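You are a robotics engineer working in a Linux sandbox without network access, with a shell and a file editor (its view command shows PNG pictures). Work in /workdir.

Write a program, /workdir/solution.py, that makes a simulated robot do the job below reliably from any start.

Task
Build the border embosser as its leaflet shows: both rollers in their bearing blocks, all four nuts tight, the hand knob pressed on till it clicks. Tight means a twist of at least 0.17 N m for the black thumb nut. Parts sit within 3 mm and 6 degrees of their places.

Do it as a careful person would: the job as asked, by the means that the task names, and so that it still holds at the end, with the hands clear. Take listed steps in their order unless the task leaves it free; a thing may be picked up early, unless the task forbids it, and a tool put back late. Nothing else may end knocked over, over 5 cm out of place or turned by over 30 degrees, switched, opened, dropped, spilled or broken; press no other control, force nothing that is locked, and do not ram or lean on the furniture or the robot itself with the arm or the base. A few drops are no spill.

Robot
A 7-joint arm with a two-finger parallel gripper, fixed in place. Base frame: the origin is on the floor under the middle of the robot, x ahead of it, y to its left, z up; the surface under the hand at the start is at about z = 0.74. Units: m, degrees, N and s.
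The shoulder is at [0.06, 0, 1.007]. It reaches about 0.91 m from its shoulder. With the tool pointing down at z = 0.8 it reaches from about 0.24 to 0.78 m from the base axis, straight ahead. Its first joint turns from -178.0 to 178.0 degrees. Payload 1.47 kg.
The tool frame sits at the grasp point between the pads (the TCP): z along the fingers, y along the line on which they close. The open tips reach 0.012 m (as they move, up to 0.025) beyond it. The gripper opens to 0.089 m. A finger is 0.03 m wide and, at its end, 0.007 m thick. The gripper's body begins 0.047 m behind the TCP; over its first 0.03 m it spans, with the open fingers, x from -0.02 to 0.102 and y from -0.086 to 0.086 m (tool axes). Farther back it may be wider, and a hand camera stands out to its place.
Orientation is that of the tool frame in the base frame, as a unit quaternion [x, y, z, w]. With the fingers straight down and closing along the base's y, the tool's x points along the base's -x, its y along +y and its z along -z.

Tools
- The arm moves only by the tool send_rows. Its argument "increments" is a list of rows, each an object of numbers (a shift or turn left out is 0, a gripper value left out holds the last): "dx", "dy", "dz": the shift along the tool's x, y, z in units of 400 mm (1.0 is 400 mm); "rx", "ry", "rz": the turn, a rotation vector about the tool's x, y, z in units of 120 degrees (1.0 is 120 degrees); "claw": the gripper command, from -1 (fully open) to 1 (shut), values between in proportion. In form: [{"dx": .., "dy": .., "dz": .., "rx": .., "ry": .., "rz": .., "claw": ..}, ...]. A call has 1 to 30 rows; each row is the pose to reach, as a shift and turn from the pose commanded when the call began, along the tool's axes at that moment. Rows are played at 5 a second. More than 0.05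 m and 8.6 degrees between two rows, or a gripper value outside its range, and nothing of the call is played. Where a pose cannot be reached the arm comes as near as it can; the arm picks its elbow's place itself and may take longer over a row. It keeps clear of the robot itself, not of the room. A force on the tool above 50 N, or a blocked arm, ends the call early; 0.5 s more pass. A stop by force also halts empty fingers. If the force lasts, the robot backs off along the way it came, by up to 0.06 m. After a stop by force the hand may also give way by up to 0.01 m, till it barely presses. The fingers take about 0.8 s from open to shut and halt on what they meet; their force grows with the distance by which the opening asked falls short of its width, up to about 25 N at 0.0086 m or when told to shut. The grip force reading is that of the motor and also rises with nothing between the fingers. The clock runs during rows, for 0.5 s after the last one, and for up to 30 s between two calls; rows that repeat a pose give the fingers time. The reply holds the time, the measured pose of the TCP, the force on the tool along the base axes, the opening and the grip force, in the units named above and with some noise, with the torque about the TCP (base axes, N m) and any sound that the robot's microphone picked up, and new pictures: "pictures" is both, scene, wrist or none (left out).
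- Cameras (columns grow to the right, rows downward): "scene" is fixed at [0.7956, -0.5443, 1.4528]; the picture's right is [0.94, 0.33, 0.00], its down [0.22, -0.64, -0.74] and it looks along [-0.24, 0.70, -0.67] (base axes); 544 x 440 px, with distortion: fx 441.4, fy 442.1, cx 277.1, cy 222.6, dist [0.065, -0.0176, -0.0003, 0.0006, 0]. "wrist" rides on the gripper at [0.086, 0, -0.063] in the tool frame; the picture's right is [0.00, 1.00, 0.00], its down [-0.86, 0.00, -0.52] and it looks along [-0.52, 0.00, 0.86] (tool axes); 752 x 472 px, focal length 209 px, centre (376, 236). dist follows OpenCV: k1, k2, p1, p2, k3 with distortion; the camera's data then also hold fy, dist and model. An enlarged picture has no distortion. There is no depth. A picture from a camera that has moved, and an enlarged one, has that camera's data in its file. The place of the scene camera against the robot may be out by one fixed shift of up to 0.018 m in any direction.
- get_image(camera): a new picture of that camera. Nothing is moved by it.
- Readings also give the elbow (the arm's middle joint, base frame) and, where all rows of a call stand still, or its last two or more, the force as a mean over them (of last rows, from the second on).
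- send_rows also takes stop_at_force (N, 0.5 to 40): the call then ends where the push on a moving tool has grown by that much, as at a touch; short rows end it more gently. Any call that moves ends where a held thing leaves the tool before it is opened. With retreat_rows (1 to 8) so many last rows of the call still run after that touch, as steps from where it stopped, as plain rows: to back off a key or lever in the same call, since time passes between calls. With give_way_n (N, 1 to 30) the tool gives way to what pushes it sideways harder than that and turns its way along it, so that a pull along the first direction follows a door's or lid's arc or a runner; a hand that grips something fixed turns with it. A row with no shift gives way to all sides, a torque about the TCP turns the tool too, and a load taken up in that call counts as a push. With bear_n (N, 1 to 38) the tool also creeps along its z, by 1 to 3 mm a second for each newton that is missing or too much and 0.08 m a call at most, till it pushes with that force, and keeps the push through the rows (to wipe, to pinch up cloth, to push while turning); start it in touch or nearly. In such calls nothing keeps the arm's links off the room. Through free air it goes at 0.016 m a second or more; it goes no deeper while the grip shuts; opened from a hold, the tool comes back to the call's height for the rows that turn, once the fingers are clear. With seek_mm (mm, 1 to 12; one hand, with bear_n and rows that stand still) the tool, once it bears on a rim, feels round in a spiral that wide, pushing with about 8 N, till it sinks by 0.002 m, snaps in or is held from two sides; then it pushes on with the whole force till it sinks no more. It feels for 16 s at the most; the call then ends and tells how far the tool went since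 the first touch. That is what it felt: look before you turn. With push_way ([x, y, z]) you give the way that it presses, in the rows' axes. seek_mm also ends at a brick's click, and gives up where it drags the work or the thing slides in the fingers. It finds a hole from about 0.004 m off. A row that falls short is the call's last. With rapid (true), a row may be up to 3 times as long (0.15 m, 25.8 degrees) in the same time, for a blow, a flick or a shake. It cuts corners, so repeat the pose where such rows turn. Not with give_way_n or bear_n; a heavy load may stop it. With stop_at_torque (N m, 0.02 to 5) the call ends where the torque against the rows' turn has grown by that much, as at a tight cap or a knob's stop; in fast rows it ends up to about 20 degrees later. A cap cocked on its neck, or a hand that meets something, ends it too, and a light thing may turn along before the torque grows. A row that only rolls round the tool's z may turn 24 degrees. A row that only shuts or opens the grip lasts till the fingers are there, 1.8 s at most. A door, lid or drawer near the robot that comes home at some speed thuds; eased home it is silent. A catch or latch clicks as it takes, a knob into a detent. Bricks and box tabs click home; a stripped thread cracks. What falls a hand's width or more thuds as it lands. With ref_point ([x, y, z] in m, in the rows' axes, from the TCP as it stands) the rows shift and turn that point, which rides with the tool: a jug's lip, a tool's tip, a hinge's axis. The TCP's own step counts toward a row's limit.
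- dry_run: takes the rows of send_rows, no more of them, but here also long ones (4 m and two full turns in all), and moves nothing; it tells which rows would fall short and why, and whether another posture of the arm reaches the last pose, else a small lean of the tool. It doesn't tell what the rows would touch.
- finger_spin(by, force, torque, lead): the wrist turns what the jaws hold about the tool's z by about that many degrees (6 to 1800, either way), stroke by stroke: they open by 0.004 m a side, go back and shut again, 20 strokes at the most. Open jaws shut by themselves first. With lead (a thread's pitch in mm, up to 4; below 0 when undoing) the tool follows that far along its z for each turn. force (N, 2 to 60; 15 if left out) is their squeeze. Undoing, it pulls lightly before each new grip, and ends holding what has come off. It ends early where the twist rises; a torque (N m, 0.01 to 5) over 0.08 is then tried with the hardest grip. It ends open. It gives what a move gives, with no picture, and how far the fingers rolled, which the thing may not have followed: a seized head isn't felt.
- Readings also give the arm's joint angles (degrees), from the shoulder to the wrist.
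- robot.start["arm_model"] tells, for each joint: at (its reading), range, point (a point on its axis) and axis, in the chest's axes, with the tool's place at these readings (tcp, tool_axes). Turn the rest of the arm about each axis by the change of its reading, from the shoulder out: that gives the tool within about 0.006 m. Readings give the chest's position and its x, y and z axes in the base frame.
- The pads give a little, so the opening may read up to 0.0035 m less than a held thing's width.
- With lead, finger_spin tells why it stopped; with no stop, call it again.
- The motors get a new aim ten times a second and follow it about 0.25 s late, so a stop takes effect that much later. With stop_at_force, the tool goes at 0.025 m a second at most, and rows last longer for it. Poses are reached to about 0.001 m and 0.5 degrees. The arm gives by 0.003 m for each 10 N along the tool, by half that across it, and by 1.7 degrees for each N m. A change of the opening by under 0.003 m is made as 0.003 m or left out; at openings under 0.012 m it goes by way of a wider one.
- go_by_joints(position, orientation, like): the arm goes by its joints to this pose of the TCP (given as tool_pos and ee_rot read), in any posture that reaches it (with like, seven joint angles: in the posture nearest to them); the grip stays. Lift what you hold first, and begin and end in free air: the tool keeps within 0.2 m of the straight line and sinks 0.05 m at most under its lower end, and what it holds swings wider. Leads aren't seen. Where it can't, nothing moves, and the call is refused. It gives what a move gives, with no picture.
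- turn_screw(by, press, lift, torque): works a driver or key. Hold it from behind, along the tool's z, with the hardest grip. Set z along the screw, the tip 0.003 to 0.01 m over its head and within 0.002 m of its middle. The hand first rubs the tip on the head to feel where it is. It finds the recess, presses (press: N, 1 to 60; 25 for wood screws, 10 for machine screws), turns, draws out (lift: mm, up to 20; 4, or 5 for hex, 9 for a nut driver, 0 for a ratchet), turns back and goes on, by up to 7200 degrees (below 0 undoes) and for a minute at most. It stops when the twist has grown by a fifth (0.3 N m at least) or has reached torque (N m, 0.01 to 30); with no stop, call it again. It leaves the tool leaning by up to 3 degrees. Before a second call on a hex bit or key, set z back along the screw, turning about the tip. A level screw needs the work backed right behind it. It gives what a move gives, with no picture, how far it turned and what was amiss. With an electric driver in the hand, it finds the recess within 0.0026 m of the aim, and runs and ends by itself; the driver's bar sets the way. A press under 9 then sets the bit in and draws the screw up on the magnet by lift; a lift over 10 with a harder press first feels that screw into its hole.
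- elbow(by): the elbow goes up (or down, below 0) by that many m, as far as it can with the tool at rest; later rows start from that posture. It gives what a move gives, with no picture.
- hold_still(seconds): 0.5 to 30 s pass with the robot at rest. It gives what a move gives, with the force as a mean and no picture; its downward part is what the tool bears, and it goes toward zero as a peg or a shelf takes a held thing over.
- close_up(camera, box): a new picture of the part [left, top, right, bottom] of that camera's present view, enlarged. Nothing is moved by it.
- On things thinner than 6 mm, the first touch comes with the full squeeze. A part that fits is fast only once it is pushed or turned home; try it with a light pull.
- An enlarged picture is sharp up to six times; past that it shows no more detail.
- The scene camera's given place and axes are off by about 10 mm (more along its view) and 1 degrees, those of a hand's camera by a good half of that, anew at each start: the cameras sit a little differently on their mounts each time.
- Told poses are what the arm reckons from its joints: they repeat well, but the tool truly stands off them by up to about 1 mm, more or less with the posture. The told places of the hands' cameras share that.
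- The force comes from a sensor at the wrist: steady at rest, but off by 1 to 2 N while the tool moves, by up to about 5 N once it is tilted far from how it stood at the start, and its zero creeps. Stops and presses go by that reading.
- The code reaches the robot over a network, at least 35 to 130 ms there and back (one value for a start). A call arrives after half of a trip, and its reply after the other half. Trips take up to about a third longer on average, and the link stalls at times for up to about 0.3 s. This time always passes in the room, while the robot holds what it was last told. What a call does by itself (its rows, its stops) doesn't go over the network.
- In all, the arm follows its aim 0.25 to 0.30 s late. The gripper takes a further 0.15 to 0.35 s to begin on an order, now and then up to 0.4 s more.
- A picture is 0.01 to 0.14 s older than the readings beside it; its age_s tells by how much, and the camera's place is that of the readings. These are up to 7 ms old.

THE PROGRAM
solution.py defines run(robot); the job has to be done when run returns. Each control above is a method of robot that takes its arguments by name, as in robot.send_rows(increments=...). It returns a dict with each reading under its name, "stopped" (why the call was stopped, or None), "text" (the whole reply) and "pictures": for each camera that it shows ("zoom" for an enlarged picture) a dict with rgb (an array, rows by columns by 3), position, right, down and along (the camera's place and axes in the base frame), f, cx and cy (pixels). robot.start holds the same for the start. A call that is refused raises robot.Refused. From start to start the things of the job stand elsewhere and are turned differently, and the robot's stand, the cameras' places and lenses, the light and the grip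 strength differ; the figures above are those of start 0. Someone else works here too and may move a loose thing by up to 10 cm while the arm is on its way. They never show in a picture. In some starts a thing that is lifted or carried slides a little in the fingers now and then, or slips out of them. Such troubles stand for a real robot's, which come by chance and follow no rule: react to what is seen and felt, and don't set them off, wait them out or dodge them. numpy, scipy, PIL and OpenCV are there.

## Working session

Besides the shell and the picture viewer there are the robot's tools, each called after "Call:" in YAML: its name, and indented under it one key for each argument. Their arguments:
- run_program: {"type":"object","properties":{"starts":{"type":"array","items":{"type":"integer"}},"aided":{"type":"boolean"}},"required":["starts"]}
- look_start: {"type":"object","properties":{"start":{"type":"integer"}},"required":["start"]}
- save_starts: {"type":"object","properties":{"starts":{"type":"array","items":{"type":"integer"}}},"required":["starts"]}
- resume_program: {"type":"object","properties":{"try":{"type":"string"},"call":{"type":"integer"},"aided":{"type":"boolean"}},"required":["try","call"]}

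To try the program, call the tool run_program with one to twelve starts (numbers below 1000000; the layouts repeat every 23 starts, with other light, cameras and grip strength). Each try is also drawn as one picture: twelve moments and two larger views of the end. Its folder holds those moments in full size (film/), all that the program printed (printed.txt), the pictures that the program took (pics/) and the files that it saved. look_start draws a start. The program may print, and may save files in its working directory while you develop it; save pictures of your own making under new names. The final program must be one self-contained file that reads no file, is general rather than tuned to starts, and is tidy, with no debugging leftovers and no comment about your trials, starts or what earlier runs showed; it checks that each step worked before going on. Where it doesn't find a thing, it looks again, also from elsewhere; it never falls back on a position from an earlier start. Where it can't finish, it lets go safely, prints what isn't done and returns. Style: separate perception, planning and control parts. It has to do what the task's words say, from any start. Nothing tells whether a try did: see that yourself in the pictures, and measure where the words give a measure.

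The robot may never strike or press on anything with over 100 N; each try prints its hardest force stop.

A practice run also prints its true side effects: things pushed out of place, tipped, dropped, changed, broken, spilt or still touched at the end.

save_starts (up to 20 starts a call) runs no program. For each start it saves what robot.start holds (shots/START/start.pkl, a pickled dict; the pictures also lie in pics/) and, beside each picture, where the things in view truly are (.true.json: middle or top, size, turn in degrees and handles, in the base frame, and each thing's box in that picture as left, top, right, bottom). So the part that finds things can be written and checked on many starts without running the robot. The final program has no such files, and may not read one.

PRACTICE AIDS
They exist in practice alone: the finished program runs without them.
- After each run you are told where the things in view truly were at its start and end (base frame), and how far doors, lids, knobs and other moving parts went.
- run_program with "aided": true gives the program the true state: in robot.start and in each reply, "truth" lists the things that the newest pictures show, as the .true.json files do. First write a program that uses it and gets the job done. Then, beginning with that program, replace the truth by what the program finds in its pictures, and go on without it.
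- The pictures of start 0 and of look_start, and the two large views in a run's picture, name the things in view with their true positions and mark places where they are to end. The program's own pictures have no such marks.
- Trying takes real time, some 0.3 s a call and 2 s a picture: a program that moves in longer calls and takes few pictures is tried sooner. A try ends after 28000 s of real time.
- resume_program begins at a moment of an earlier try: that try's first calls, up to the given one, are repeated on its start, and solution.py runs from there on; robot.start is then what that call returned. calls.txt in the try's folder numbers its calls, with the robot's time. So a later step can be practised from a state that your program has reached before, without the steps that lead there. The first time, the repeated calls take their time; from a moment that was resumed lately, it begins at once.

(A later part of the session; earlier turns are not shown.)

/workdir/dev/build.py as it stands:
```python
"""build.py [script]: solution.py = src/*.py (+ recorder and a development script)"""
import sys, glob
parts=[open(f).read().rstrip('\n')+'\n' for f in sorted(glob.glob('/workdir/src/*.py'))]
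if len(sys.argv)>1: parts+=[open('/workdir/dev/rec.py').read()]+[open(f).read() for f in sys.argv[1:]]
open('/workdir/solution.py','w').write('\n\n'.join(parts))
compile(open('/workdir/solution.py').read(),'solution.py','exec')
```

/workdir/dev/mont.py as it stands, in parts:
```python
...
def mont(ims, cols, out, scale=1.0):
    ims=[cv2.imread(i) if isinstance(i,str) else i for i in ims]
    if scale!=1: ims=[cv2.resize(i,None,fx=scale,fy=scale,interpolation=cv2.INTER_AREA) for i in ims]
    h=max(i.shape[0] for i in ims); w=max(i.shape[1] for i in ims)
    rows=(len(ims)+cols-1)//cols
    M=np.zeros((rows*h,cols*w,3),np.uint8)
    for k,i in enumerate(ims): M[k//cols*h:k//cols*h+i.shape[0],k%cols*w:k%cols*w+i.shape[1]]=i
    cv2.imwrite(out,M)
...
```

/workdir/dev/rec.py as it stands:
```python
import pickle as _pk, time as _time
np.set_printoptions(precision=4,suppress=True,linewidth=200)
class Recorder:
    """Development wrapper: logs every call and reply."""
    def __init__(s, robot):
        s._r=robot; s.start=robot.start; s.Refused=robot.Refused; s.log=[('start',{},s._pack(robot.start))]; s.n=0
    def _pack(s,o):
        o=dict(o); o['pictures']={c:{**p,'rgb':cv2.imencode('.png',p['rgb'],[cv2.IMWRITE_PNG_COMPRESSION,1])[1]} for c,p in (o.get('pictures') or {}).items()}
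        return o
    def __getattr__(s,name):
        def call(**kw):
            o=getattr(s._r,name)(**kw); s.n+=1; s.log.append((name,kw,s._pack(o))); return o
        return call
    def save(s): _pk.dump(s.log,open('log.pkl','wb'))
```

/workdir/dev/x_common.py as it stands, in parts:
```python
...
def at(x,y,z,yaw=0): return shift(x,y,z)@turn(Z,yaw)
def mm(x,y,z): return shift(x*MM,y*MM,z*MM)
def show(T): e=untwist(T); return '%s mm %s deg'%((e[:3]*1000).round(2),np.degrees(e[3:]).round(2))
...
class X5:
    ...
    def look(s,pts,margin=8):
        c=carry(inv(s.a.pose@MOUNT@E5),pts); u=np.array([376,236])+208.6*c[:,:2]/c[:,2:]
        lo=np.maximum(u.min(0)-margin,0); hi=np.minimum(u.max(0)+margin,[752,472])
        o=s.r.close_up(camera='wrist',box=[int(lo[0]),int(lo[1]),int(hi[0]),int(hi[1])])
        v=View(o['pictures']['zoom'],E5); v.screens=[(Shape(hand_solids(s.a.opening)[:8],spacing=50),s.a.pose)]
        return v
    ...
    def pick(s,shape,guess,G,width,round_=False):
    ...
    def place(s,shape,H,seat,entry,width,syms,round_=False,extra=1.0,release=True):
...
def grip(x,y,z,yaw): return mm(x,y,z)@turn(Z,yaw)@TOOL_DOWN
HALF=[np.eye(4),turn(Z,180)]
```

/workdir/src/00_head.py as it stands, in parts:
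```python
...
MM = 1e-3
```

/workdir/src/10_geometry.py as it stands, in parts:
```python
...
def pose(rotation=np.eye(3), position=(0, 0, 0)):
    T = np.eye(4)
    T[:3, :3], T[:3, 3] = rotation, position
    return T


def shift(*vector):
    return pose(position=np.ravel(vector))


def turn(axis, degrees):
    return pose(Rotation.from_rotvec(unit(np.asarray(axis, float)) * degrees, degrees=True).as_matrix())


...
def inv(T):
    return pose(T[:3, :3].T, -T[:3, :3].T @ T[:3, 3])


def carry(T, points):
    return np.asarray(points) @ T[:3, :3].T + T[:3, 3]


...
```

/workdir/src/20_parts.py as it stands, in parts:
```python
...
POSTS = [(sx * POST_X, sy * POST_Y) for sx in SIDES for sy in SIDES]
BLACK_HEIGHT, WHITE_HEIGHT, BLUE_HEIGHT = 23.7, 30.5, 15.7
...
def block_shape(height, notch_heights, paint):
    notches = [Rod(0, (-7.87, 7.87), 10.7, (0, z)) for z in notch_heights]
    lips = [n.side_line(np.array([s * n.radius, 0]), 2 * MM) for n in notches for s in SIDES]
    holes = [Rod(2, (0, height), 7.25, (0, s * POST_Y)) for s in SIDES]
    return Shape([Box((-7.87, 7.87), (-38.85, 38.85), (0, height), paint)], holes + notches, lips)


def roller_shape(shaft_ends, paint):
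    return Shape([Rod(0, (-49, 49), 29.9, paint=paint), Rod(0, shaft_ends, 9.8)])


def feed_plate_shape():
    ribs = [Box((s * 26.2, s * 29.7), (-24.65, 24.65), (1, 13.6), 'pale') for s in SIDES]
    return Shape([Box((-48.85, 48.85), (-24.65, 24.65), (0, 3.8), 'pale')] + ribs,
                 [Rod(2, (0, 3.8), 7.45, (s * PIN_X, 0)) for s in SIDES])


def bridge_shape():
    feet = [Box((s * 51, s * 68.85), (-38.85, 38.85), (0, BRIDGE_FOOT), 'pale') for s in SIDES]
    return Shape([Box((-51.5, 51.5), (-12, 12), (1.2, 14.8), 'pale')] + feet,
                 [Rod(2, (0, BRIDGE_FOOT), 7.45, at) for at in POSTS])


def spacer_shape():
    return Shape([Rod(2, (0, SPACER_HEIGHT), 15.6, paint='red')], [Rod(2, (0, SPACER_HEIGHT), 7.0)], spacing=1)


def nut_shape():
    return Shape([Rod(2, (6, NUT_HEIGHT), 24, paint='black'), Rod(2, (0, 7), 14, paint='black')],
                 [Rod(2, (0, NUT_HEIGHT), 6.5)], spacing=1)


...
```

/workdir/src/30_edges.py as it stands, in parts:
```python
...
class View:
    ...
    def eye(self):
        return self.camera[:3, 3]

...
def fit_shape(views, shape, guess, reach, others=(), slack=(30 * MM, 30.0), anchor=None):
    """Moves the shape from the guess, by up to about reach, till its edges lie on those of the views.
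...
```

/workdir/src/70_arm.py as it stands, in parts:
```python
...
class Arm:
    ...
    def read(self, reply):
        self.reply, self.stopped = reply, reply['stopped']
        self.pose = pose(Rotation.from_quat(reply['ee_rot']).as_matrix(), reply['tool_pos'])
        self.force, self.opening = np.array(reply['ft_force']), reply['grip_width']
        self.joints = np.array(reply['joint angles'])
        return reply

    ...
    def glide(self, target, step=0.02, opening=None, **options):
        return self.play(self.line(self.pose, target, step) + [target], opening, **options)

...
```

Call:
run_program:
  starts: [5]
  aided: true

```text
start 5: the program ran to its end; ended at 118 s after 71 calls; force stops 0; side effects: none; picture: runs/006_start5/film.png
truly, at the start (base frame, m): black bearing block middle [0.177, 0.501, 0.758], turned -39.0 degrees; black bearing block middle [0.096, 0.55, 0.752], turned -8.0 degrees; white bearing block middle [0.315, 0.527, 0.761], turned -45.0 degrees; white bearing block middle [0.237, 0.449, 0.761], turned -45.0 degrees; blue bearing block middle [0.368, 0.474, 0.754], turned -45.0 degrees; blue bearing block middle [0.267, 0.314, 0.754], turned -65.0 degrees; black rubber roller middle [0.697, 0.159, 0.761], turned -135.0 degrees; gold pattern roller middle [0.653, 0.104, 0.761], turned -136.0 degrees; silver feed plate middle [0.346, 0.182, 0.753], turned -155.0 degrees; cream bridge middle [0.163, 0.375, 0.762], turned -45.0 degrees; red spacer middle [0.648, -0.021, 0.753], turned -150.0 degrees; red spacer middle [0.54, 0.041, 0.753], turned -127.0 degrees; red spacer middle [0.585, -0.052, 0.753], turned 145.0 degrees; red spacer middle [0.673, -0.107, 0.747], turned -118.0 degrees; black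 thumb nut middle [0.482, 0.077, 0.753], turned 160.0 degrees; black thumb nut middle [0.468, 0.016, 0.753], turned -55.0 degrees
truly, at the end (base frame, m): black bearing block middle [0.437, 0.353, 0.772], turned -45.0 degrees; black bearing block middle [0.522, 0.267, 0.772], turned -45.0 degrees; white bearing block middle [0.315, 0.527, 0.761], turned -45.0 degrees; white bearing block middle [0.237, 0.449, 0.761], turned -45.0 degrees; blue bearing block middle [0.368, 0.474, 0.754], turned -45.0 degrees; blue bearing block middle [0.267, 0.314, 0.754], turned -65.0 degrees; black rubber roller middle [0.478, 0.311, 0.784], turned 45.0 degrees; gold pattern roller middle [0.653, 0.104, 0.761], turned -135.0 degrees; silver feed plate middle [0.449, 0.28, 0.801], turned 135.0 degrees; cream bridge middle [0.163, 0.375, 0.762], turned -45.0 degrees; red spacer middle [0.648, -0.021, 0.753], turned -150.0 degrees; red spacer middle [0.54, 0.041, 0.753], turned -127.0 degrees; red spacer middle [0.585, -0.052, 0.753], turned 145.0 degrees; red spacer middle [0.673, -0.107, 0.747], turned -118.0 degrees; black thumb nut middle [0.482, 0.077, 0.753], turned 160.0 degrees; black thumb nut middle [0.468, 0.016, 0.753], turned -55.0 degrees
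None t 64.8
   shut call 39 F [-0.4 -0.6  0.1] M [-0.03, 0.06, 0.0] w 0.0293 28.1 None t 67.2
   lifted call 40 F [ 0.3 -0.1 -1.7] M [0.02, 0.05, 0.0] w 0.0293 27.8 None t 68.4
   above [-0.39 -0.26  0.29] mm [-0.3   0.09 -0.04] deg call 41 F [ 0.4 -0.2 -1.6] M [0.04, 0.04, 0.01] w 0.0293 27.5 None t 72.3
in hand [ 1.37  0.35 -0.13] mm [-0.02  0.68 -0.06] deg sup 0.74 | base [-0.23  0.05 -0.28] mm [ 0.12 -0.   -0.07] deg sup 0.75
   aligned [ 0.01 -0.01 -0.18] mm [ 0.25 -0.13 -0.05] deg -> [ 0.01 -0.16 -0.38] mm [-0.53  0.08 -0.05] deg in 3 call 47 F [ 0.5  0.2 -1.7] M [-0.02, 0.08, 0.0] w 0.0293 28.0 None t 77.0
   entered [0.43 0.15 0.02] mm [ 0.25 -0.13 -0.05] deg call 48 F [ 0.4  0.1 -1.6] M [-0.01, 0.07, 0.0] w 0.0293 28.0 None t 78.2
   seated [-0.7  -0.23 -0.49] mm [ 0.1  -0.19  0.46] deg call 49 F [ 0.6 -0.3 -0.2] M [0.09, 0.09, 0.0] w 0.0293 28.0 stopped in row 11: the force on the tool changed by as much as was asked; the commanded pose now lies on the row's line, as far along as the tool got t 82.8
   open call 50 F [ 0.3 -0.1 -0.1] M [0.02, 0.05, 0.0] w 0.0376 0.0 None t 84.4
   away call 51 F [0.4 0.  0. ] M [0.0, 0.07, 0.0] w 0.0376 0.1 None t 86.5
placed [-1.32 -0.09  0.54] mm [-0.    1.15 -0.46] deg sup 0.85
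pick [ 0.88 -1.29  0.06] mm [-0.72 -0.12 -0.  ] deg sup 0.82
   down [-0.02  0.68 -0.34] mm [ 0.1  -0.06  0.3 ] deg call 57 F [0.5 0.2 0. ] M [-0.03, 0.09, 0.0] w 0.0756 0.0 None t 97.7
   shut call 58 F [0.6 0.  0.3] M [0.01, 0.04, 0.0] w 0.06 27.3 None t 99.5
   lifted call 59 F [ 0.4  0.3 -0.6] M [-0.05, 0.06, -0.01] w 0.06 27.9 None t 100.8
   above [-0.02 -0.48  0.14] mm [ 0.04 -0.16 -0.33] deg call 60 F [-0.2  0.  -0.5] M [0.0, -0.01, 0.0] w 0.06 27.5 None t 105.5
in hand [1.33 1.13 0.41] mm [-0.37  0.09 -0.2 ] deg sup 0.78 | base [0.04 0.19 0.24] mm [-0.05 -0.01  0.01] deg sup 0.77
   aligned [ 0.13  0.37 -1.01] mm [0.2  0.28 0.39] deg -> [0.62 0.01 0.19] mm [ 0.2   0.28 -0.12] deg in 3 call 66 F [ 0.1 -0.2 -0.7] M [0.04, 0.03, 0.0] w 0.06 27.5 None t 110.1
   entered [-1.06 -0.27 -0.02] mm [-0.18 -0.    0.39] deg call 67 F [ 0.7 -0.1 -0.5] M [0.02, 0.1, 0.0] w 0.06 28.0 None t 111.3
   seated [ 0.61 -0.08  0.09] mm [-0.03 -0.06 -0.12] deg call 68 F [-0.4 -0.2  0.9] M [0.06, 0.08, 0.0] w 0.06 27.3 None t 114.7
   open call 69 F [ 0.  -0.1 -0.2] M [0.02, 0.0, 0.0] w 0.068 0.0 None t 116.4
   away call 70 F [ 0.4  0.  -0.2] M [0.01, 0.07, 0.01] w 0.068 0.1 None t 118.2
placed [-0.29  0.1  -0.47] mm [-0.79  0.3   0.2 ] deg sup 0.83
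```

```bash
cd /workdir; cut -c1-230 runs/006_start5/printed.txt | head -26; python3 - <<'EOF'
import pickle, numpy as np
log=pickle.load(open('runs/006_start5/log.pkl','rb'))
for i,(n,kw,o) in enumerate(log[41:50],41):
    if n=='send_rows': print(i,{k:round(v*(400 if k[0]=='d' else 120),2) for k,v in kw['increments'][-1].items() if k!='claw'},o['tool_pos'],o['ee_rot'],o['joint angles'])
    else: print(i,n,o['pictures']['zoom']['position'],o['pictures']['zoom']['along'])
print(log[49][2]['text'])
EOF
```

```text
pick [0.8  2.06 0.46] mm [0.01 0.33 0.23] deg sup 0.90
   down [ 0.3   0.94 -0.54] mm [-0.07 -0.02 -0.1 ] deg call 5 F [ 0.4 -0.2  0. ] M [0.03, 0.06, 0.0] w 0.0319 0.2 None t 9.4
   shut call 6 F [-0.2  0.   0. ] M [0.0, -0.03, 0.0] w 0.016 27.8 None t 11.3
   lifted call 7 F [ 0.2 -0.1 -0.3] M [0.02, 0.03, -0.01] w 0.016 27.2 None t 12.5
   above [-1.06  0.99  1.34] mm [0.07 0.02 0.08] deg call 8 F [ 0.2  0.  -0.2] M [0.0, 0.03, 0.0] w 0.016 28.2 None t 16.4
in hand [ 0.71  0.03 -0.04] mm [0.02 0.02 0.02] deg sup 0.93 | base [-0.23 -0.39 -0.52] mm [0.07 0.04 0.17] deg sup 0.76
   aligned [-0.14 -0.3  -0.69] mm [ 0.04 -0.03  0.22] deg -> [-0.29 -0.3   0.51] mm [ 0.04 -0.03  0.22] deg in 3 call 14 F [ 0.1 -0.1 -0.2] M [0.02, 0.03, 0.0] w 0.016 27.4 None t 21.0
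   entered [ 0.34  0.21 -0.29] mm [ 0.04 -0.03  0.33] deg call 15 F [ 0.4  0.3 -0.2] M [-0.04, 0.07, 0.0] w 0.016 28.3 None t 22.2
   seated [ -0.34   0.29 -20.79] mm [-0.14  0.39 -0.14] deg call 16 F [-0.2  0.3  0. ] M [0.01, 0.03, -0.02] w 0.016 27.7 stopped in row 9: the force on the tool changed by as much as was asked; the commanded pose now lies on the 
   open call 17 F [-0.1  0.   0.1] M [0.01, -0.02, 0.0] w 0.0243 0.0 None t 28.2
   away call 18 F [ 0.  -0.2  0. ] M [0.03, 0.0, 0.0] w 0.0243 0.1 None t 30.1
placed [ 0.26  0.59 -0.04] mm [-0.16  0.1  -0.4 ] deg sup 0.86
pick [1.24 1.48 0.64] mm [ 0.27  0.2  -0.22] deg sup 0.95
   down [-0.21 -0.   -0.86] mm [-0.01  0.04 -0.11] deg call 23 F [ 0.1 -0.3  0.1] M [0.04, 0.01, 0.0] w 0.0325 0.1 None t 37.6
   shut call 24 F [0.1 0.  0.4] M [0.03, 0.03, 0.0] w 0.016 27.8 None t 39.5
   lifted call 25 F [ 0.2  0.  -0.2] M [0.0, 0.03, 0.0] w 0.016 27.9 None t 40.7
   above [-0.81  0.05 -1.55] mm [-0.49  0.09  0.08] deg call 26 F [ 0.4 -0.2  0. ] M [0.04, 0.06, -0.01] w 0.016 28.0 None t 45.8
in hand [ 0.28 -0.21 -0.27] mm [-0.29 -0.35  0.12] deg sup 0.91 | base [0.21 0.06 0.2 ] mm [ 0.21 -0.2   0.04] deg sup 0.78
   aligned [-0.05 -0.08  0.13] mm [ 0.12  0.15 -0.  ] deg -> [-0.05 -0.08  0.13] mm [ 0.12  0.15 -0.  ] deg in 0 call 29 F [ 0.5  0.  -0.3] M [0.01, 0.08, 0.0] w 0.016 27.6 None t 47.2
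   entered [-0.23 -0.12  0.33] mm [ 0.12  0.15 -0.  ] deg call 30 F [ 0.5 -0.2 -0.1] M [0.03, 0.09, 0.01] w 0.016 28.1 None t 48.5
   seated [ -0.64  -0.09 -19.17] mm [ 0.23  0.19 -0.  ] deg call 31 F [-0.5 -0.6  0.3] M [0.06, 0.01, 0.01] w 0.016 27.6 stopped in row 9: the force on the tool changed by as much as was asked; the commanded pose now lies on the r
   open call 32 F [-0.4 -1.   0.5] M [0.08, 0.0, -0.02] w 0.0243 0.1 None t 54.3
   away call 33 F [ 0.6 -0.1 -0.1] M [0.02, 0.1, 0.0] w 0.0243 0.0 None t 56.2
placed [-0.12 -1.02 -0.41] mm [0.05 0.26 0.  ] deg sup 0.88
pick [1.3  0.19 0.21] mm [ 0.   -0.22  0.04] deg sup 0.83
   down [0.32 0.05 0.42] mm [ 0.04 -0.11  0.07] deg call 38 F [ 0.3 -0.1  0. ] M [0.02, 0.05, 0.0] w 0.0456 0.1 None t 64.8
41 {'dx': -259.83, 'dy': 46.77, 'dz': -96.9, 'rx': -0.0, 'ry': -0.22, 'rz': 0.04} [0.4812, 0.3096, 0.9051] [0.924, -0.383, -0.001, 0.002] [56.4, 14.6, -21.7, 110.2, 6.3, 56.5, 76.8]
42 close_up [0.543  0.2491 0.9696] [-0.3685  0.3618 -0.8564]
43 close_up [0.5431 0.2491 0.9697] [-0.3681  0.3621 -0.8564]
44 {'dx': -1.42, 'dy': 0.84, 'dz': 4.89, 'rx': 0.44, 'ry': 0.59, 'rz': 0.05} [0.4796, 0.31, 0.9004] [0.924, -0.383, 0.005, -0.002] [56.7, 14.3, -21.6, 111.6, 5.9, 54.7, 77.3]
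45 {'dx': -0.01, 'dy': 0.02, 'dz': 0.18, 'rx': -0.25, 'ry': 0.13, 'rz': 0.05} [0.4796, 0.3101, 0.8996] [0.924, -0.383, 0.008, 0.002] [56.9, 14.5, -21.6, 111.4, 5.5, 54.9, 77.8]
46 {'dx': 0.07, 'dy': 0.08, 'dz': -0.62, 'rx': 0.04, 'ry': -0.37, 'rz': 0.05} [0.4797, 0.31, 0.9001] [0.924, -0.383, 0.005, -0.002] [56.7, 14.3, -21.6, 111.6, 5.9, 54.7, 77.3]
47 {'dx': -0.08, 'dy': 0.08, 'dz': -0.12, 'rx': -0.25, 'ry': 0.13, 'rz': 0.05} [0.4797, 0.3101, 0.9006] [0.924, -0.383, 0.004, 0.005] [56.7, 14.8, -21.6, 110.8, 5.7, 55.8, 77.5]
48 {'dx': -0.12, 'dy': 0.08, 'dz': 9.38, 'rx': 0.53, 'ry': -0.08, 'rz': 0.05} [0.4798, 0.3096, 0.8912] [0.924, -0.383, 0.005, -0.002] [56.5, 15.0, -21.4, 112.3, 6.3, 53.4, 77.1]
49 {'dx': -1.12, 'dy': 0.34, 'dz': 90.27, 'rx': -0.25, 'ry': 0.13, 'rz': 0.05} [0.4794, 0.3108, 0.8024] [0.922, -0.387, 0.004, -0.001] [54.3, 23.9, -18.6, 116.2, 10.8, 41.1, 74.6]
time_s: 82.8
tool_pos: [0.4794, 0.3108, 0.8024]
ee_rot: [0.922, -0.387, 0.004, -0.001]
ft_force: [0.6, -0.3, -0.2]
moment: [0.09, 0.09, 0.0]
grip_width: 0.0293
grip_force: 28.0
joint angles: [54.3, 23.9, -18.6, 116.2, 10.8, 41.1, 74.6]
elbow: [0.169, 0.124, 1.2551]
joints allow a turn about the tool's z of: [130.0, -290.0]
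chest position: [0.0, 0.0001, 1.0071]
chest axes: [[1.0, 0.0, 0.0], [0.0, 1.0, 0.0], [0.0, 0.0, 1.0]]
stopped in row 11: the force on the tool changed by as much as was asked; the commanded pose now lies on the row's line, as far along as the tool got
```

```bash
cd /workdir; cat > dev/x2.py <<'EOF'
def run(robot):
    s=X5(robot); a=s.a
    blk=block_shape(BLACK_HEIGHT,[BLACK_HEIGHT],'black')
    s.placed=[(blk,mm(-60,0,0)),(blk,mm(60,0,0)),(roller_shape((-68,68),'black'),mm(0,0,23.7)),(feed_plate_shape(),mm(0,-43,35))]
    try:
        a.glide(shift(0,0,0.03)@a.pose); P0=a.pose.copy(); cmd=np.eye(4)
        def step(d,n=2):
            nonlocal cmd
            a.read(s.r.send_rows(increments=[dict(dx=d[0]/400,dy=d[1]/400,dz=d[2]/400)]*n)); cmd=cmd@mm(*d)
            print('cmd',(cmd[:3,3]*1000).round(2),'err',show(inv(P0@cmd)@a.pose),a.joints)
        for k in range(3): step((0,0,0))
        for k in range(5): step((0.3,0,0))
        for k in range(3): step((-0.3,0,0))
        for k in range(4): step((0,0,2))
        step((0,0,0),10); step((0,5,0)); step((0,-5,0));  step((0,0,-8),6)
        sh=block_shape(WHITE_HEIGHT,[0,WHITE_HEIGHT],'pale'); G=grip(0,0,WHITE_HEIGHT+12,90)
        for g,x in ((at(0.237,0.449,0.7465,-45),-60),(at(0.315,0.527,0.7465,-45),60)):
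            s.place(sh,s.pick(sh,g,G,0.016),mm(x,0,23.7),104,0.016,HALF)
        sh=roller_shape((-68,85),'gold'); G=grip(0,0,18,180)
        s.place(sh,s.pick(sh,at(0.6476,0.110,0.7608,-45),G,0.03,True),mm(0,0,54.2),104+15,0.03,HALF[:1])
        sh=block_shape(BLUE_HEIGHT,[0],'blue'); G=grip(0,0,BLUE_HEIGHT+13,90)
        for g,x in ((at(0.3697,0.474,0.7465,-45),-60),(at(0.267,0.314,0.7465,-65),60)):
            s.place(sh,s.pick(sh,g,G,0.016),mm(x,0,54.2),104,0.016,HALF)
        sh=spacer_shape()
        for (g,yaw),(x,y) in zip((((0.648,-0.021,0.7465),180),((0.5408,0.0418,0.7465),180),((0.585,-0.052,0.7465),130),((0.673,-0.107,0.7405),180)),POSTS):
            s.place(sh,s.pick(sh,at(*g,yaw),grip(0,0,28,0),0.016,True),mm(x,y,70),104,0.016,[turn(Z,-90)],True)
        sh=bridge_shape()
        s.place(sh,s.pick(sh,at(0.1626,0.3753,0.7545,-45),grip(0,0,28,0),0.024),mm(0,0,84),104,0.024,HALF)
    finally: s.r.save()
EOF
python3 dev/build.py dev/x_common.py dev/x2.py; tail -3 runs/006_start5/calls.txt
```

```text
69 116.4 s send_rows
70 118.2 s send_rows
71 118.3 s close_up
```

Call:
resume_program:
  try: "006_start5"
  call: 70
  aided: true

```text
start 5: the program ran to its end; ended at 406 s after 198 calls; force stops 0; side effects: none; picture: runs/007_start5/film.png
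truly, at the start (base frame, m): black bearing block middle [0.177, 0.501, 0.758], turned -39.0 degrees; black bearing block middle [0.096, 0.55, 0.752], turned -8.0 degrees; white bearing block middle [0.315, 0.527, 0.761], turned -45.0 degrees; white bearing block middle [0.237, 0.449, 0.761], turned -45.0 degrees; blue bearing block middle [0.368, 0.474, 0.754], turned -45.0 degrees; blue bearing block middle [0.267, 0.314, 0.754], turned -65.0 degrees; black rubber roller middle [0.697, 0.159, 0.761], turned -135.0 degrees; gold pattern roller middle [0.653, 0.104, 0.761], turned -136.0 degrees; silver feed plate middle [0.346, 0.182, 0.753], turned -155.0 degrees; cream bridge middle [0.163, 0.375, 0.762], turned -45.0 degrees; red spacer middle [0.648, -0.021, 0.753], turned -150.0 degrees; red spacer middle [0.54, 0.041, 0.753], turned -127.0 degrees; red spacer middle [0.585, -0.052, 0.753], turned 145.0 degrees; red spacer middle [0.673, -0.107, 0.747], turned -118.0 degrees; black thumb nut middle [0.482, 0.077, 0.753], turned 160.0 degrees; black thumb nut middle [0.468, 0.016, 0.753], turned -55.0 degrees
truly, at the end (base frame, m): black bearing block middle [0.437, 0.353, 0.772], turned -45.0 degrees; black bearing block middle [0.522, 0.267, 0.772], turned -45.0 degrees; white bearing block middle [0.523, 0.267, 0.799], turned -45.0 degrees; white bearing block middle [0.437, 0.353, 0.799], turned -45.0 degrees; blue bearing block middle [0.437, 0.352, 0.823], turned -45.0 degrees; blue bearing block middle [0.522, 0.268, 0.823], turned -46.0 degrees; black rubber roller middle [0.478, 0.311, 0.783], turned 45.0 degrees; gold pattern roller middle [0.485, 0.305, 0.814], turned 45.0 degrees; silver feed plate middle [0.449, 0.28, 0.801], turned 135.0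 degrees; cream bridge middle [0.48, 0.31, 0.853], turned 135.0 degrees; red spacer middle [0.417, 0.333, 0.838], turned -106.0 degrees; red spacer middle [0.457, 0.372, 0.838], turned -82.0 degrees; red spacer middle [0.502, 0.248, 0.838], turned -119.0 degrees; red spacer middle [0.541, 0.287, 0.838], turned -71.0 degrees; black thumb nut middle [0.482, 0.077, 0.753], turned 160.0 degrees; black thumb nut middle [0.468, 0.016, 0.753], turned -55.0 degrees
 M [0.09, 0.02, 0.02] w 0.0148 27.6 None t 358.3
   lifted call 167 F [ 0.5 -0.4  0.2] M [0.07, 0.08, 0.02] w 0.0148 28.2 None t 359.5
   above [-0.32 -0.36  0.17] mm [ 0.11 -0.07 -0.27] deg call 168 F [0.1 0.  0.2] M [0.01, 0.01, 0.01] w 0.0148 28.0 None t 364.2
in hand [-0.32  1.23  0.31] mm [ 0.11  0.21 -0.  ] deg sup 0.91 | base [0.37 0.38 0.49] mm [ 0.17 -0.23  0.09] deg sup 0.69
   aligned [-0.02  0.16 -0.23] mm [0.01 0.24 0.34] deg -> [-0.02  0.02  0.07] mm [0.01 0.24 0.34] deg in 3 call 174 F [ 0.3 -0.5  0. ] M [0.08, 0.05, 0.01] w 0.0148 27.5 None t 368.8
   entered [ 0.52 -0.02  0.28] mm [ 0.34 -0.24 -0.17] deg call 175 F [ 0.3 -0.3  0.3] M [0.06, 0.05, 0.01] w 0.0148 28.1 None t 370.1
   seated [-0.55 -0.41 -0.73] mm [-0.37 -0.04 -0.18] deg call 176 F [ 0.6 -0.4  0.7] M [0.06, 0.07, 0.01] w 0.0148 27.9 stopped in row 4: the force on the tool changed by as much as was asked; the commanded pose now lies on the row's line, as far along as the tool got t 372.2
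   open call 177 F [ 0.4 -0.3  0.1] M [0.05, 0.06, 0.02] w 0.0236 0.1 None t 373.8
   away call 178 F [ 0.2 -0.3  0.2] M [0.06, 0.04, 0.01] w 0.0236 0.1 None t 375.3
placed [ 0.94 -0.45  0.65] mm [-0.14 -0.22  0.03] deg sup 0.92
pick [1.3  1.11 0.07] mm [ 0.14 -0.12 -0.  ] deg sup 0.90
   down [ 1.17  0.73 -0.44] mm [0.18 0.23 0.02] deg call 183 F [0.2 0.  0. ] M [0.03, 0.04, 0.01] w 0.0395 0.1 None t 383.8
   shut call 184 F [ 0.2 -2.   4.4] M [-0.14, -0.06, -0.02] w 0.0239 28.1 None t 385.6
   lifted call 185 F [ 0.2 -0.1 -1.1] M [0.03, 0.03, 0.01] w 0.0239 27.4 None t 386.9
   above [ 0.18 -0.38 -1.06] mm [-0.05  0.09 -0.1 ] deg call 187 F [ 0.  -0.2 -1.1] M [0.05, 0.0, 0.02] w 0.0239 27.5 None t 395.5
in hand [-0.8   0.01  0.3 ] mm [0.13 0.04 0.09] deg sup 0.80 | base [0.84 0.15 0.49] mm [ 0.03 -0.22  0.18] deg sup 0.74
   aligned [-0.29 -0.27  0.32] mm [ 0.14  0.14 -0.01] deg -> [-0.22 -0.62  0.32] mm [-0.2  -0.09 -0.01] deg in 3 call 193 F [ 0.2 -0.1 -0.8] M [0.02, 0.03, 0.01] w 0.0239 28.3 None t 400.2
   entered [ 0.18  0.22 -0.48] mm [ 0.29  0.2  -0.01] deg call 194 F [ 0.2 -0.3 -1. ] M [0.07, 0.07, 0.01] w 0.0239 27.9 None t 401.4
   seated [-0.01 -0.62 -0.67] mm [ 0.01 -0.18  0.1 ] deg call 195 F [-0.1 -0.3  3. ] M [0.06, 0.12, -0.02] w 0.0239 27.7 None t 402.9
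   open call 196 F [ 0.3 -0.2  0. ] M [0.04, 0.04, 0.01] w 0.0325 0.1 None t 404.5
   away call 197 F [0.2 0.1 0.5] M [0.0, 0.03, 0.01] w 0.0325 0.0 None t 405.8
placed [-0.23 -0.96  0.07] mm [ 0.   -0.36 -0.11] deg sup 0.84
```

```bash
cd /workdir; head -19 runs/007_start5/printed.txt; grep -E "in hand|entered|seated|placed|pick" runs/007_start5/printed.txt | sed 's/stopped in row.*got/STOP/; s/ M \[[^]]*\]//; s/ w 0.*//' | cut -c1-150; ls runs/007_start5/pics/*zoom.png | tail -14 | tr '\n' ' '
```

```text
cmd [0. 0. 0.] err [ 0.07 -0.07  0.2 ] mm [0. 0. 0.] deg [ 57.2  -0.2 -22.  121.8  -0.2  58.2  -9.7]
cmd [0. 0. 0.] err [ 0.07 -0.07  0.1 ] mm [0. 0. 0.] deg [ 57.2  -0.2 -22.  121.8  -0.2  58.2  -9.7]
cmd [0. 0. 0.] err [ 0.07 -0.07  0.2 ] mm [0. 0. 0.] deg [ 57.2  -0.2 -22.  121.8  -0.2  58.2  -9.7]
cmd [0.3 0.  0. ] err [-0.23 -0.07  0.2 ] mm [0. 0. 0.] deg [ 57.2  -0.2 -22.  121.8  -0.2  58.2  -9.7]
cmd [0.6 0.  0. ] err [0.46 0.35 0.2 ] mm [0. 0. 0.] deg [ 57.2   0.  -22.1 121.6  -0.1  58.2  -9.8]
cmd [0.9 0.  0. ] err [0.09 0.28 0.2 ] mm [0. 0. 0.] deg [ 57.2   0.  -22.1 121.6  -0.1  58.2  -9.8]
cmd [1.2 0.  0. ] err [ 0.43 -0.64  0.2 ] mm [0. 0. 0.] deg [ 57.2   0.1 -22.  121.5  -0.1  58.2  -9.7]
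cmd [1.5 0.  0. ] err [ 0.06 -0.57  0.2 ] mm [0. 0. 0.] deg [ 57.2   0.1 -22.  121.5  -0.1  58.2  -9.7]
cmd [1.2 0.  0. ] err [ 0.36 -0.57  0.2 ] mm [0. 0. 0.] deg [ 57.2   0.1 -22.  121.5  -0.1  58.2  -9.7]
cmd [0.9 0.  0. ] err [ 0.66 -0.57  0.2 ] mm [0. 0. 0.] deg [ 57.2   0.1 -22.  121.5  -0.1  58.2  -9.7]
cmd [0.6 0.  0. ] err [ 0.96 -0.57  0.2 ] mm [0. 0. 0.] deg [ 57.2   0.1 -22.  121.5  -0.1  58.2  -9.7]
cmd [0.6 0.  2. ] err [0.31 0.35 0.2 ] mm [0. 0. 0.] deg [ 57.2   0.1 -22.  121.9  -0.1  57.8  -9.8]
cmd [0.6 0.  4. ] err [ 0.24  0.27 -0.3 ] mm [0. 0. 0.] deg [ 57.1   0.2 -22.  122.   -0.1  57.6  -9.9]
cmd [0.6 0.  6. ] err [ 0.16  0.34 -0.5 ] mm [0. 0. 0.] deg [ 57.1   0.3 -22.  122.2   0.   57.3  -9.9]
cmd [0.6 0.  8. ] err [ 0.23  0.12 -0.5 ] mm [0. 0. 0.] deg [ 57.1   0.5 -22.  122.4   0.1  57.  -10. ]
cmd [0.6 0.  8. ] err [ 0.23  0.12 -0.6 ] mm [0. 0. 0.] deg [ 57.1   0.5 -22.  122.4   0.1  57.  -10. ]
cmd [0.6 5.  8. ] err [ 0.22 -0.64 -0.68] mm [0. 0. 0.] deg [ 56.8   0.6 -22.2 122.2   0.1  57.  -10.5]
cmd [0.6 0.  8. ] err [ 0.65 -0.31 -0.7 ] mm [0. 0. 0.] deg [ 57.    0.5 -21.9 122.3   0.1  57.   -9.9]
cmd [0.6 0.  0. ] err [ 0.18 -0.07 -0.3 ] mm [0. 0. 0.] deg [ 57.   -0.1 -21.7 121.6  -0.2  58.2  -9.7]
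pick [0.51 2.38 1.58] mm [0.61 0.36 0.03] deg sup 0.89
in hand [ 0.39 -0.3  -0.8 ] mm [-0.53  0.    0.03] deg sup 0.85 | base [ 0.27  0.32 -0.04] mm [ 0.2  -0.28 -0.07] deg sup 0.72
   entered [0.21 0.57 0.8 ] mm [-0.21  0.15 -0.12] deg call 34 F [0.2 0.  0. ]
   seated [  0.77  -0.67 -12.4 ] mm [-0.21  0.15  0.34] deg call 35 F [ 0.4 -0.2 -0.1]
placed [-0.63  0.53  2.31] mm [-0.15  0.44  0.36] deg sup 0.81
pick [0.65 1.58 0.89] mm [ 0.16  0.34 -0.01] deg sup 0.88
in hand [ 0.68  0.09 -0.1 ] mm [-0.09 -0.63  0.11] deg sup 0.89 | base [0.37 0.2  0.37] mm [ 0.26 -0.37  0.12] deg sup 0.74
   entered [ 0.66 -0.51  0.26] mm [ 0.1   0.07 -0.13] deg call 52 F [ 0.6  0.  -0.1]
   seated [ 0.04  0.28 -0.34] mm [ 0.29 -0.1  -0.08] deg call 53 F [0.3 0.2 2.9]
placed [0.06 0.56 1.49] mm [0.42 0.51 0.02] deg sup 0.87
pick [ 1.49 -0.34 -0.55] mm [-1.61  1.72 -0.11] deg sup 0.71
in hand [1.06 1.23 2.73] mm [-5.25 -0.77  0.12] deg sup 0.83 | base [ 0.73  0.61 -0.08] mm [ 0.18 -0.55  0.  ] deg sup 0.73
   entered [ 0.79 -0.29  0.31] mm [0.22 0.39 0.34] deg call 67 F [ 0.5 -0.2 -2. ]
   seated [-0.49 -0.34 -2.19] mm [ 0.06 -0.31 -0.13] deg call 68 F [ 0.2 -0.2 -1.3]
placed [-0.6   0.39  2.17] mm [ 0.   -0.48  0.08] deg sup 0.85
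pick [-0.34  0.06  0.7 ] mm [ 0.16  0.41 -0.03] deg sup 0.92
in hand [ 0.31  0.29 -0.16] mm [ 0.04 -0.36 -0.12] deg sup 0.92 | base [ 0.3  -0.55 -0.51] mm [-0.29 -0.22  0.12] deg sup 0.73
   entered [-0.29  0.51  0.01] mm [-0.22 -0.09  0.17] deg call 85 F [ 0.1 -0.2  0.3]
   seated [  0.86  -0.31 -11.59] mm [0.11 0.3  0.02] deg call 86 F [ 0.  -0.2  1.3]
placed [-0.33  0.94  1.94] mm [ 0.68  1.5  -0.62] deg sup 0.82
pick [0.21 1.87 0.46] mm [ 0.06  0.48 -0.21] deg sup 0.92
in hand [-0.37  0.21  0.09] mm [ 0.11 -0.2  -0.06] deg sup 0.91 | base [0.35 0.42 0.46] mm [ 0.34 -0.3   0.02] deg sup 0.75
   entered [-0.7   0.5   0.11] mm [-0.21  0.31 -0.04] deg call 103 F [ 0.  -0.2  0.1]
   seated [  0.34   0.02 -10.29] mm [ 0.    0.4  -0.04] deg call 104 F [-1.  -1.   2.9]
placed [-0.69  0.51  0.68] mm [ 0.03  1.11 -0.72] deg sup 0.87
pick [-2.16  0.44  1.  ] mm [0.11 0.07 0.01] deg sup 0.96
in hand [-0.22  0.14  0.19] mm [ 0.22  0.23 -0.  ] deg sup 0.95 | base [ 0.17 -0.33 -0.12] mm [-0.27 -0.18  0.04] deg sup 0.68
   entered [-0.71  0.21  0.04] mm [-0.2   0.49  0.26] deg call 121 F [1.4 0.9 0. ]
   seated [ 0.54  0.13 -1.58] mm [ 0.12  0.01 -0.25] deg call 122 F [ 0.  -0.3  0.6]
placed [ 0.05 -0.09  0.87] mm [-0.05  0.31 -0.01] deg sup 0.94
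pick [-1.04  1.59  0.75] mm [0.09 0.03 0.04] deg sup 0.95
in hand [-0.71  0.68  0.09] mm [ 0.09  0.26 -0.01] deg sup 0.93 | base [0.39 0.53 0.07] mm [ 0.3  -0.28  0.1 ] deg sup 0.64
   entered [0.58 0.15 0.08] mm [ 0.06 -0.   -0.05] deg call 139 F [ 0.4 -0.2 -0.1]
   seated [-0.34  0.1  -1.42] mm [ 0.06 -0.   -0.05] deg call 140 F [ 0.2 -0.6  0.9]
placed [ 0.35 -0.13  1.2 ] mm [-0.09 -0.3   0.01] deg sup 0.90
pick [-2.37 -0.51  0.84] mm [0.01 0.13 0.01] deg sup 0.95
in hand [-0.76  0.32 -0.03] mm [-0.16  0.32 -0.  ] deg sup 0.93 | base [ 0.51 -0.48  0.13] mm [-0.23 -0.26  0.07] deg sup 0.68
   entered [-0.06  0.15 -0.09] mm [0.14 0.11 0.1 ] deg call 157 F [ 0.3 -0.2  0.3]
   seated [ 0.55  0.09 -0.59] mm [-0.18 -0.02  0.14] deg call 158 F [ 0.5 -1.2  3.1]
placed [ 0.78 -0.65  0.2 ] mm [-0.06 -0.3   0.02] deg sup 0.94
pick [-1.44  1.55  0.62] mm [0.15 0.18 0.05] deg sup 0.95
in hand [-0.32  1.23  0.31] mm [ 0.11  0.21 -0.  ] deg sup 0.91 | base [0.37 0.38 0.49] mm [ 0.17 -0.23  0.09] deg sup 0.69
   entered [ 0.52 -0.02  0.28] mm [ 0.34 -0.24 -0.17] deg call 175 F [ 0.3 -0.3  0.3]
   seated [-0.55 -0.41 -0.73] mm [-0.37 -0.04 -0.18] deg call 176 F [ 0.6 -0.4  0.7]
placed [ 0.94 -0.45  0.65] mm [-0.14 -0.22  0.03] deg sup 0.92
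pick [1.3  1.11 0.07] mm [ 0.14 -0.12 -0.  ] deg sup 0.90
in hand [-0.8   0.01  0.3 ] mm [0.13 0.04 0.09] deg sup 0.80 | base [0.84 0.15 0.49] mm [ 0.03 -0.22  0.18] deg sup 0.74
   entered [ 0.18  0.22 -0.48] mm [ 0.29  0.2  -0.01] deg call 194 F [ 0.2 -0.3 -1. ]
   seated [-0.01 -0.62 -0.67] mm [ 0.01 -0.18  0.1 ] deg call 195 F [-0.1 -0.3  3. ]
placed [-0.23 -0.96  0.07] mm [ 0.   -0.36 -0.11] deg sup 0.84
runs/007_start5/pics/240_zoom.png runs/007_start5/pics/249_zoom.png runs/007_start5/pics/252_zoom.png runs/007_start5/pics/258_zoom.png runs/007_start5/pics/259_zoom.png runs/007_start5/pics/269_zoom.png runs/007_start5/pics/271_zoom.png runs/007_start5/pics/278_zoom.png runs/007_start5/pics/279_zoom.png runs/007_start5/pics/288_zoom.png runs/007_start5/pics/290_zoom.png runs/007_start5/pics/298_zoom.png runs/007_start5/pics/299_zoom.png runs/007_start5/pics/309_zoom.png 
```

```bash
cd /workdir; cat > dev/logs.py <<'EOF'
import pickle, cv2, numpy as np
def load(run):
    log=pickle.load(open(f'/workdir/runs/{run}/log.pkl','rb'))
    return log
def pic(log,i,cam=None):
    ps=log[i][2]['pictures']; p=ps[cam] if cam else next(iter(ps.values()))
    return {**p,'rgb':cv2.imdecode(p['rgb'],1)}
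def reading(log,i):
    while 'tool_pos' not in log[i][2]: i-=1
    return log[i][2]
EOF
python3 - <<'EOF'
import sys; sys.path.insert(0,'/workdir/dev')
from logs import *; from mont import mont
log=load('007_start5'); z=[i for i,l in enumerate(log) if l[0]=='close_up']; print(z)
mont([pic(log,z[k])['rgb'][:,:,::-1] for k in (1,2,9,10,21,22,37,39)],2,'view/m.png')
EOF
```

```text
[22, 28, 29, 38, 40, 46, 47, 56, 58, 64, 65, 71, 73, 79, 80, 89, 91, 97, 98, 107, 109, 115, 116, 125, 127, 133, 134, 143, 145, 151, 152, 161, 163, 169, 170, 179, 181, 188, 189, 198]
```

View /workdir/view/m.png

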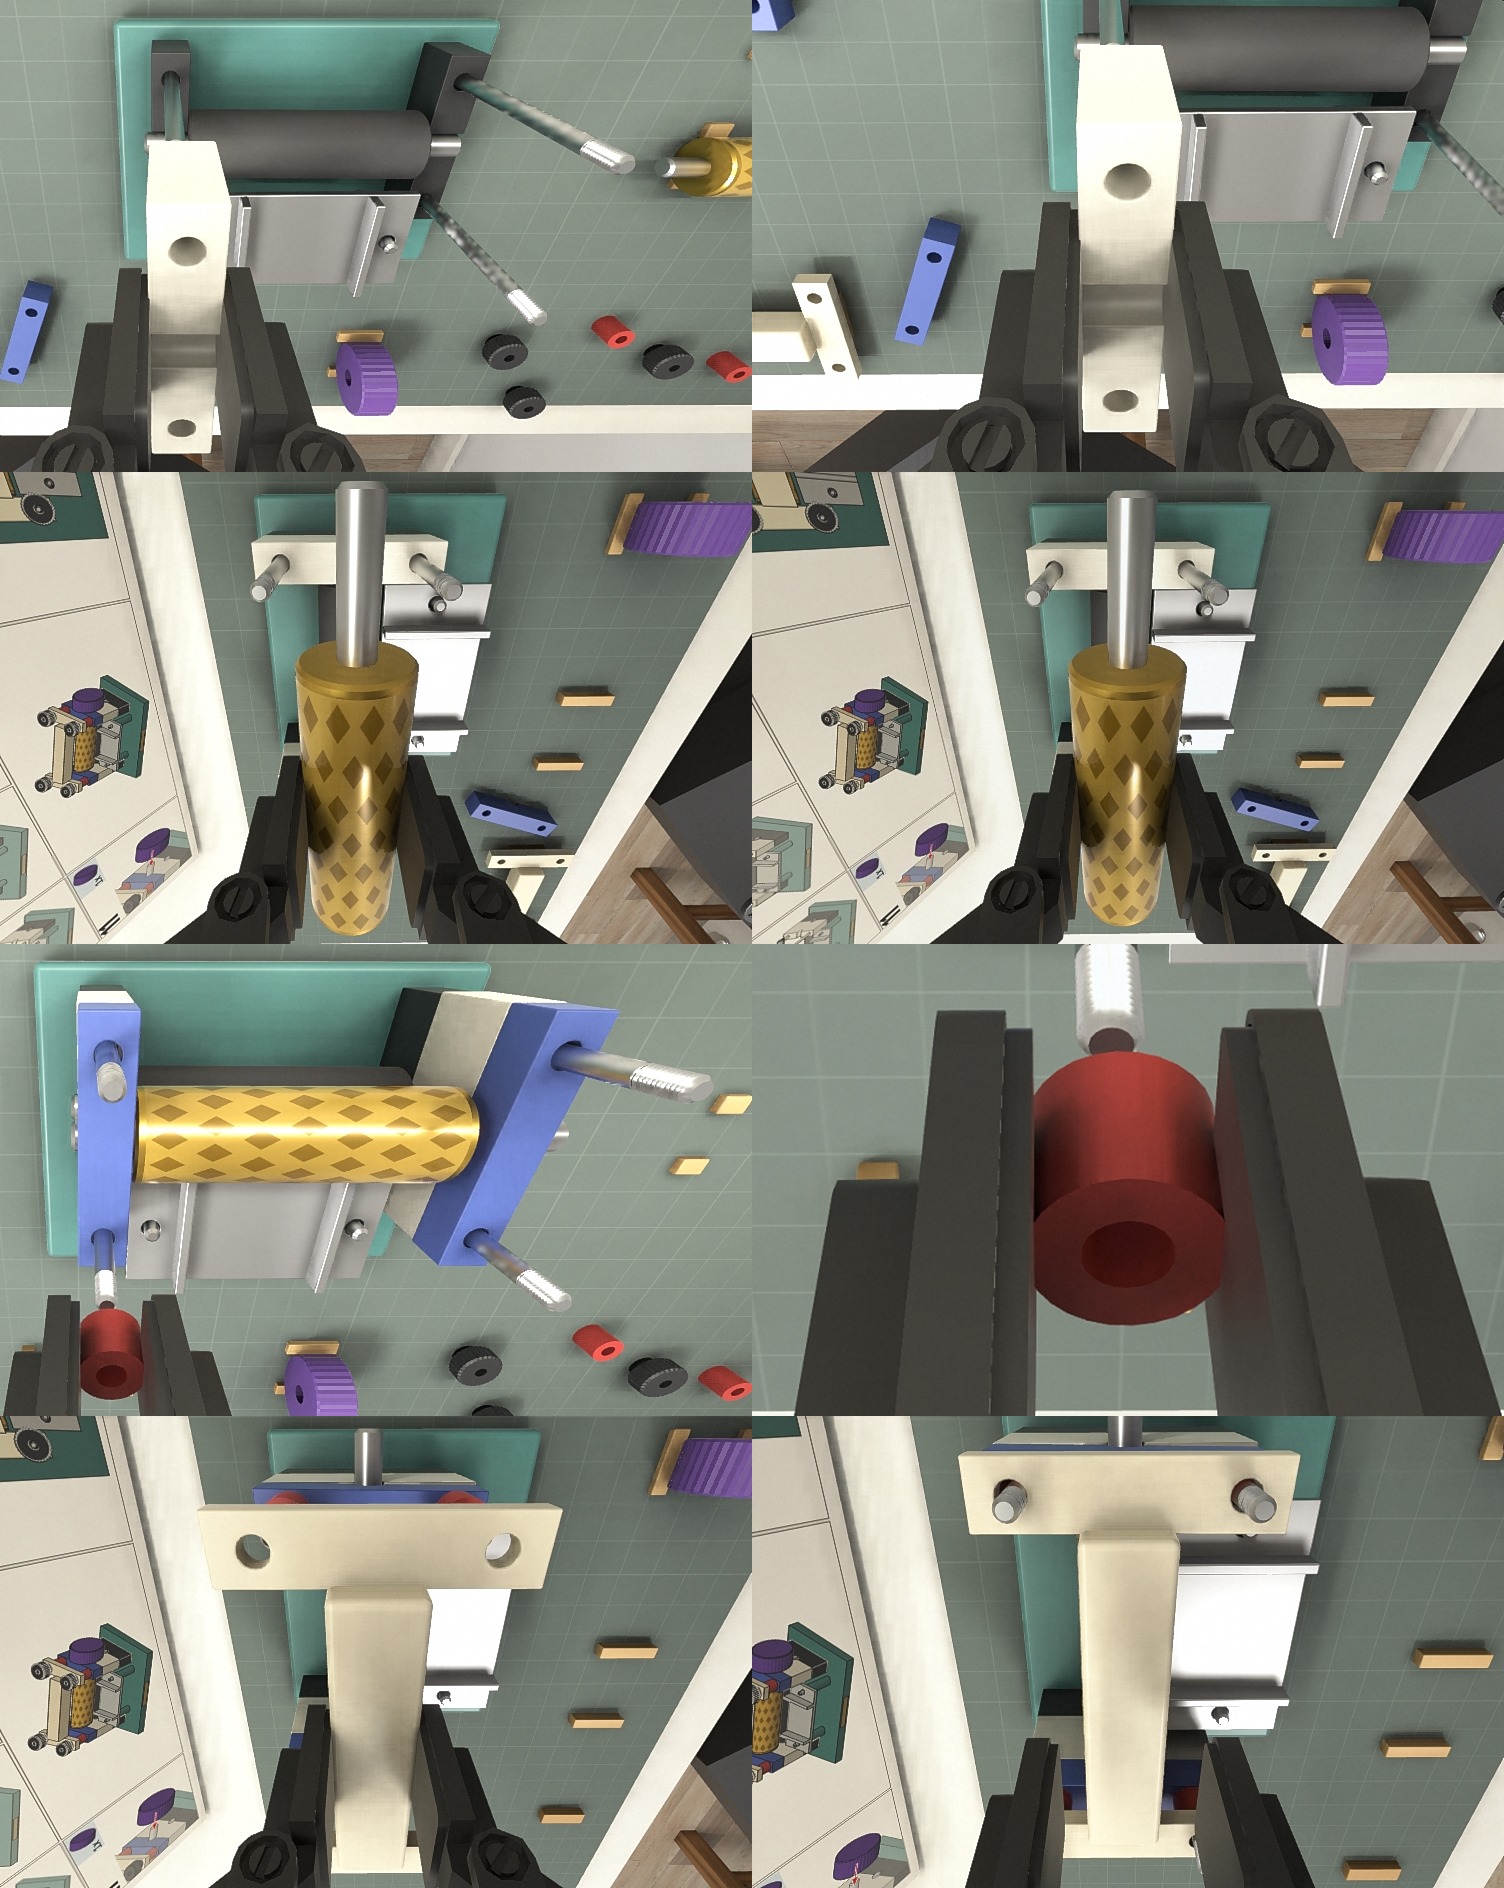

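```bash
cd /workdir; tail -2 runs/007_start5/calls.txt; cat >> dev/x_common.py <<'EOF'
def stack():
    blk=block_shape(BLACK_HEIGHT,[BLACK_HEIGHT],'black'); wh=block_shape(WHITE_HEIGHT,[0,WHITE_HEIGHT],'pale'); bl=block_shape(BLUE_HEIGHT,[0],'blue')
    P=[(roller_shape((-68,68),'black'),mm(0,0,23.7)),(feed_plate_shape(),mm(0,-43,35)),(roller_shape((-68,85),'gold'),mm(0,0,54.5)),(bridge_shape(),mm(0,0,85))]
    for x in (-60,60): P+=[(blk,mm(x,0,0)),(wh,mm(x,0,24)),(bl,mm(x,0,55))]
    return P+[(spacer_shape(),mm(x,y,71)) for x,y in POSTS]
EOF
cat > dev/x3.py <<'EOF'
def run(robot):
    s=X5(robot); a=s.a; s.placed=stack()
    try:
        sh=nut_shape()
        for k,(g,(x,y)) in enumerate(zip(((0.4821,0.0769,0.7464),(0.468,0.016,0.7464)),POSTS)):
            H=s.place(sh,s.pick(sh,at(*g,150),grip(0,0,33.5,0),0.025,True),mm(x,y,93),104,0.025,[turn(Z,-90)],True,release=False)
            pts=carry(s.B@mm(x,y,93),sh.corners)
            def where(t):
                v=s.look(pts,14); f=fit_shape([v],sh,a.pose@H,2*MM,slack=(0.003,3)); print(t,'nut',show(inv(s.B@mm(x,y,93)@turn(Z,-90))@f.pose),'%.2f'%f.support,'tool',show(inv(s.B@mm(x,y,93)@turn(Z,-90))@a.pose@H)); print('   ',[t for t in a.reply['text'].split('\n') if t.split(':')[0] not in('time_s','tool_pos','ee_rot','joint angles','elbow','chest position','chest axes')])
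            where('on post')
            for n in range(4):
                a.read(s.r.finger_spin(by=360 if n==0 else 1800,force=15,torque=0.22,lead=1.0)); where('spun t=%s'%a.reply['time_s'])
                if a.stopped or 'twist' in a.reply['text']: break
            a.glide(shift(0,0,0.04)@a.pose)
    finally: s.r.save()
EOF
python3 dev/build.py dev/x_common.py dev/x3.py
```

```text
267 405.8 s send_rows
268 405.9 s close_up
```

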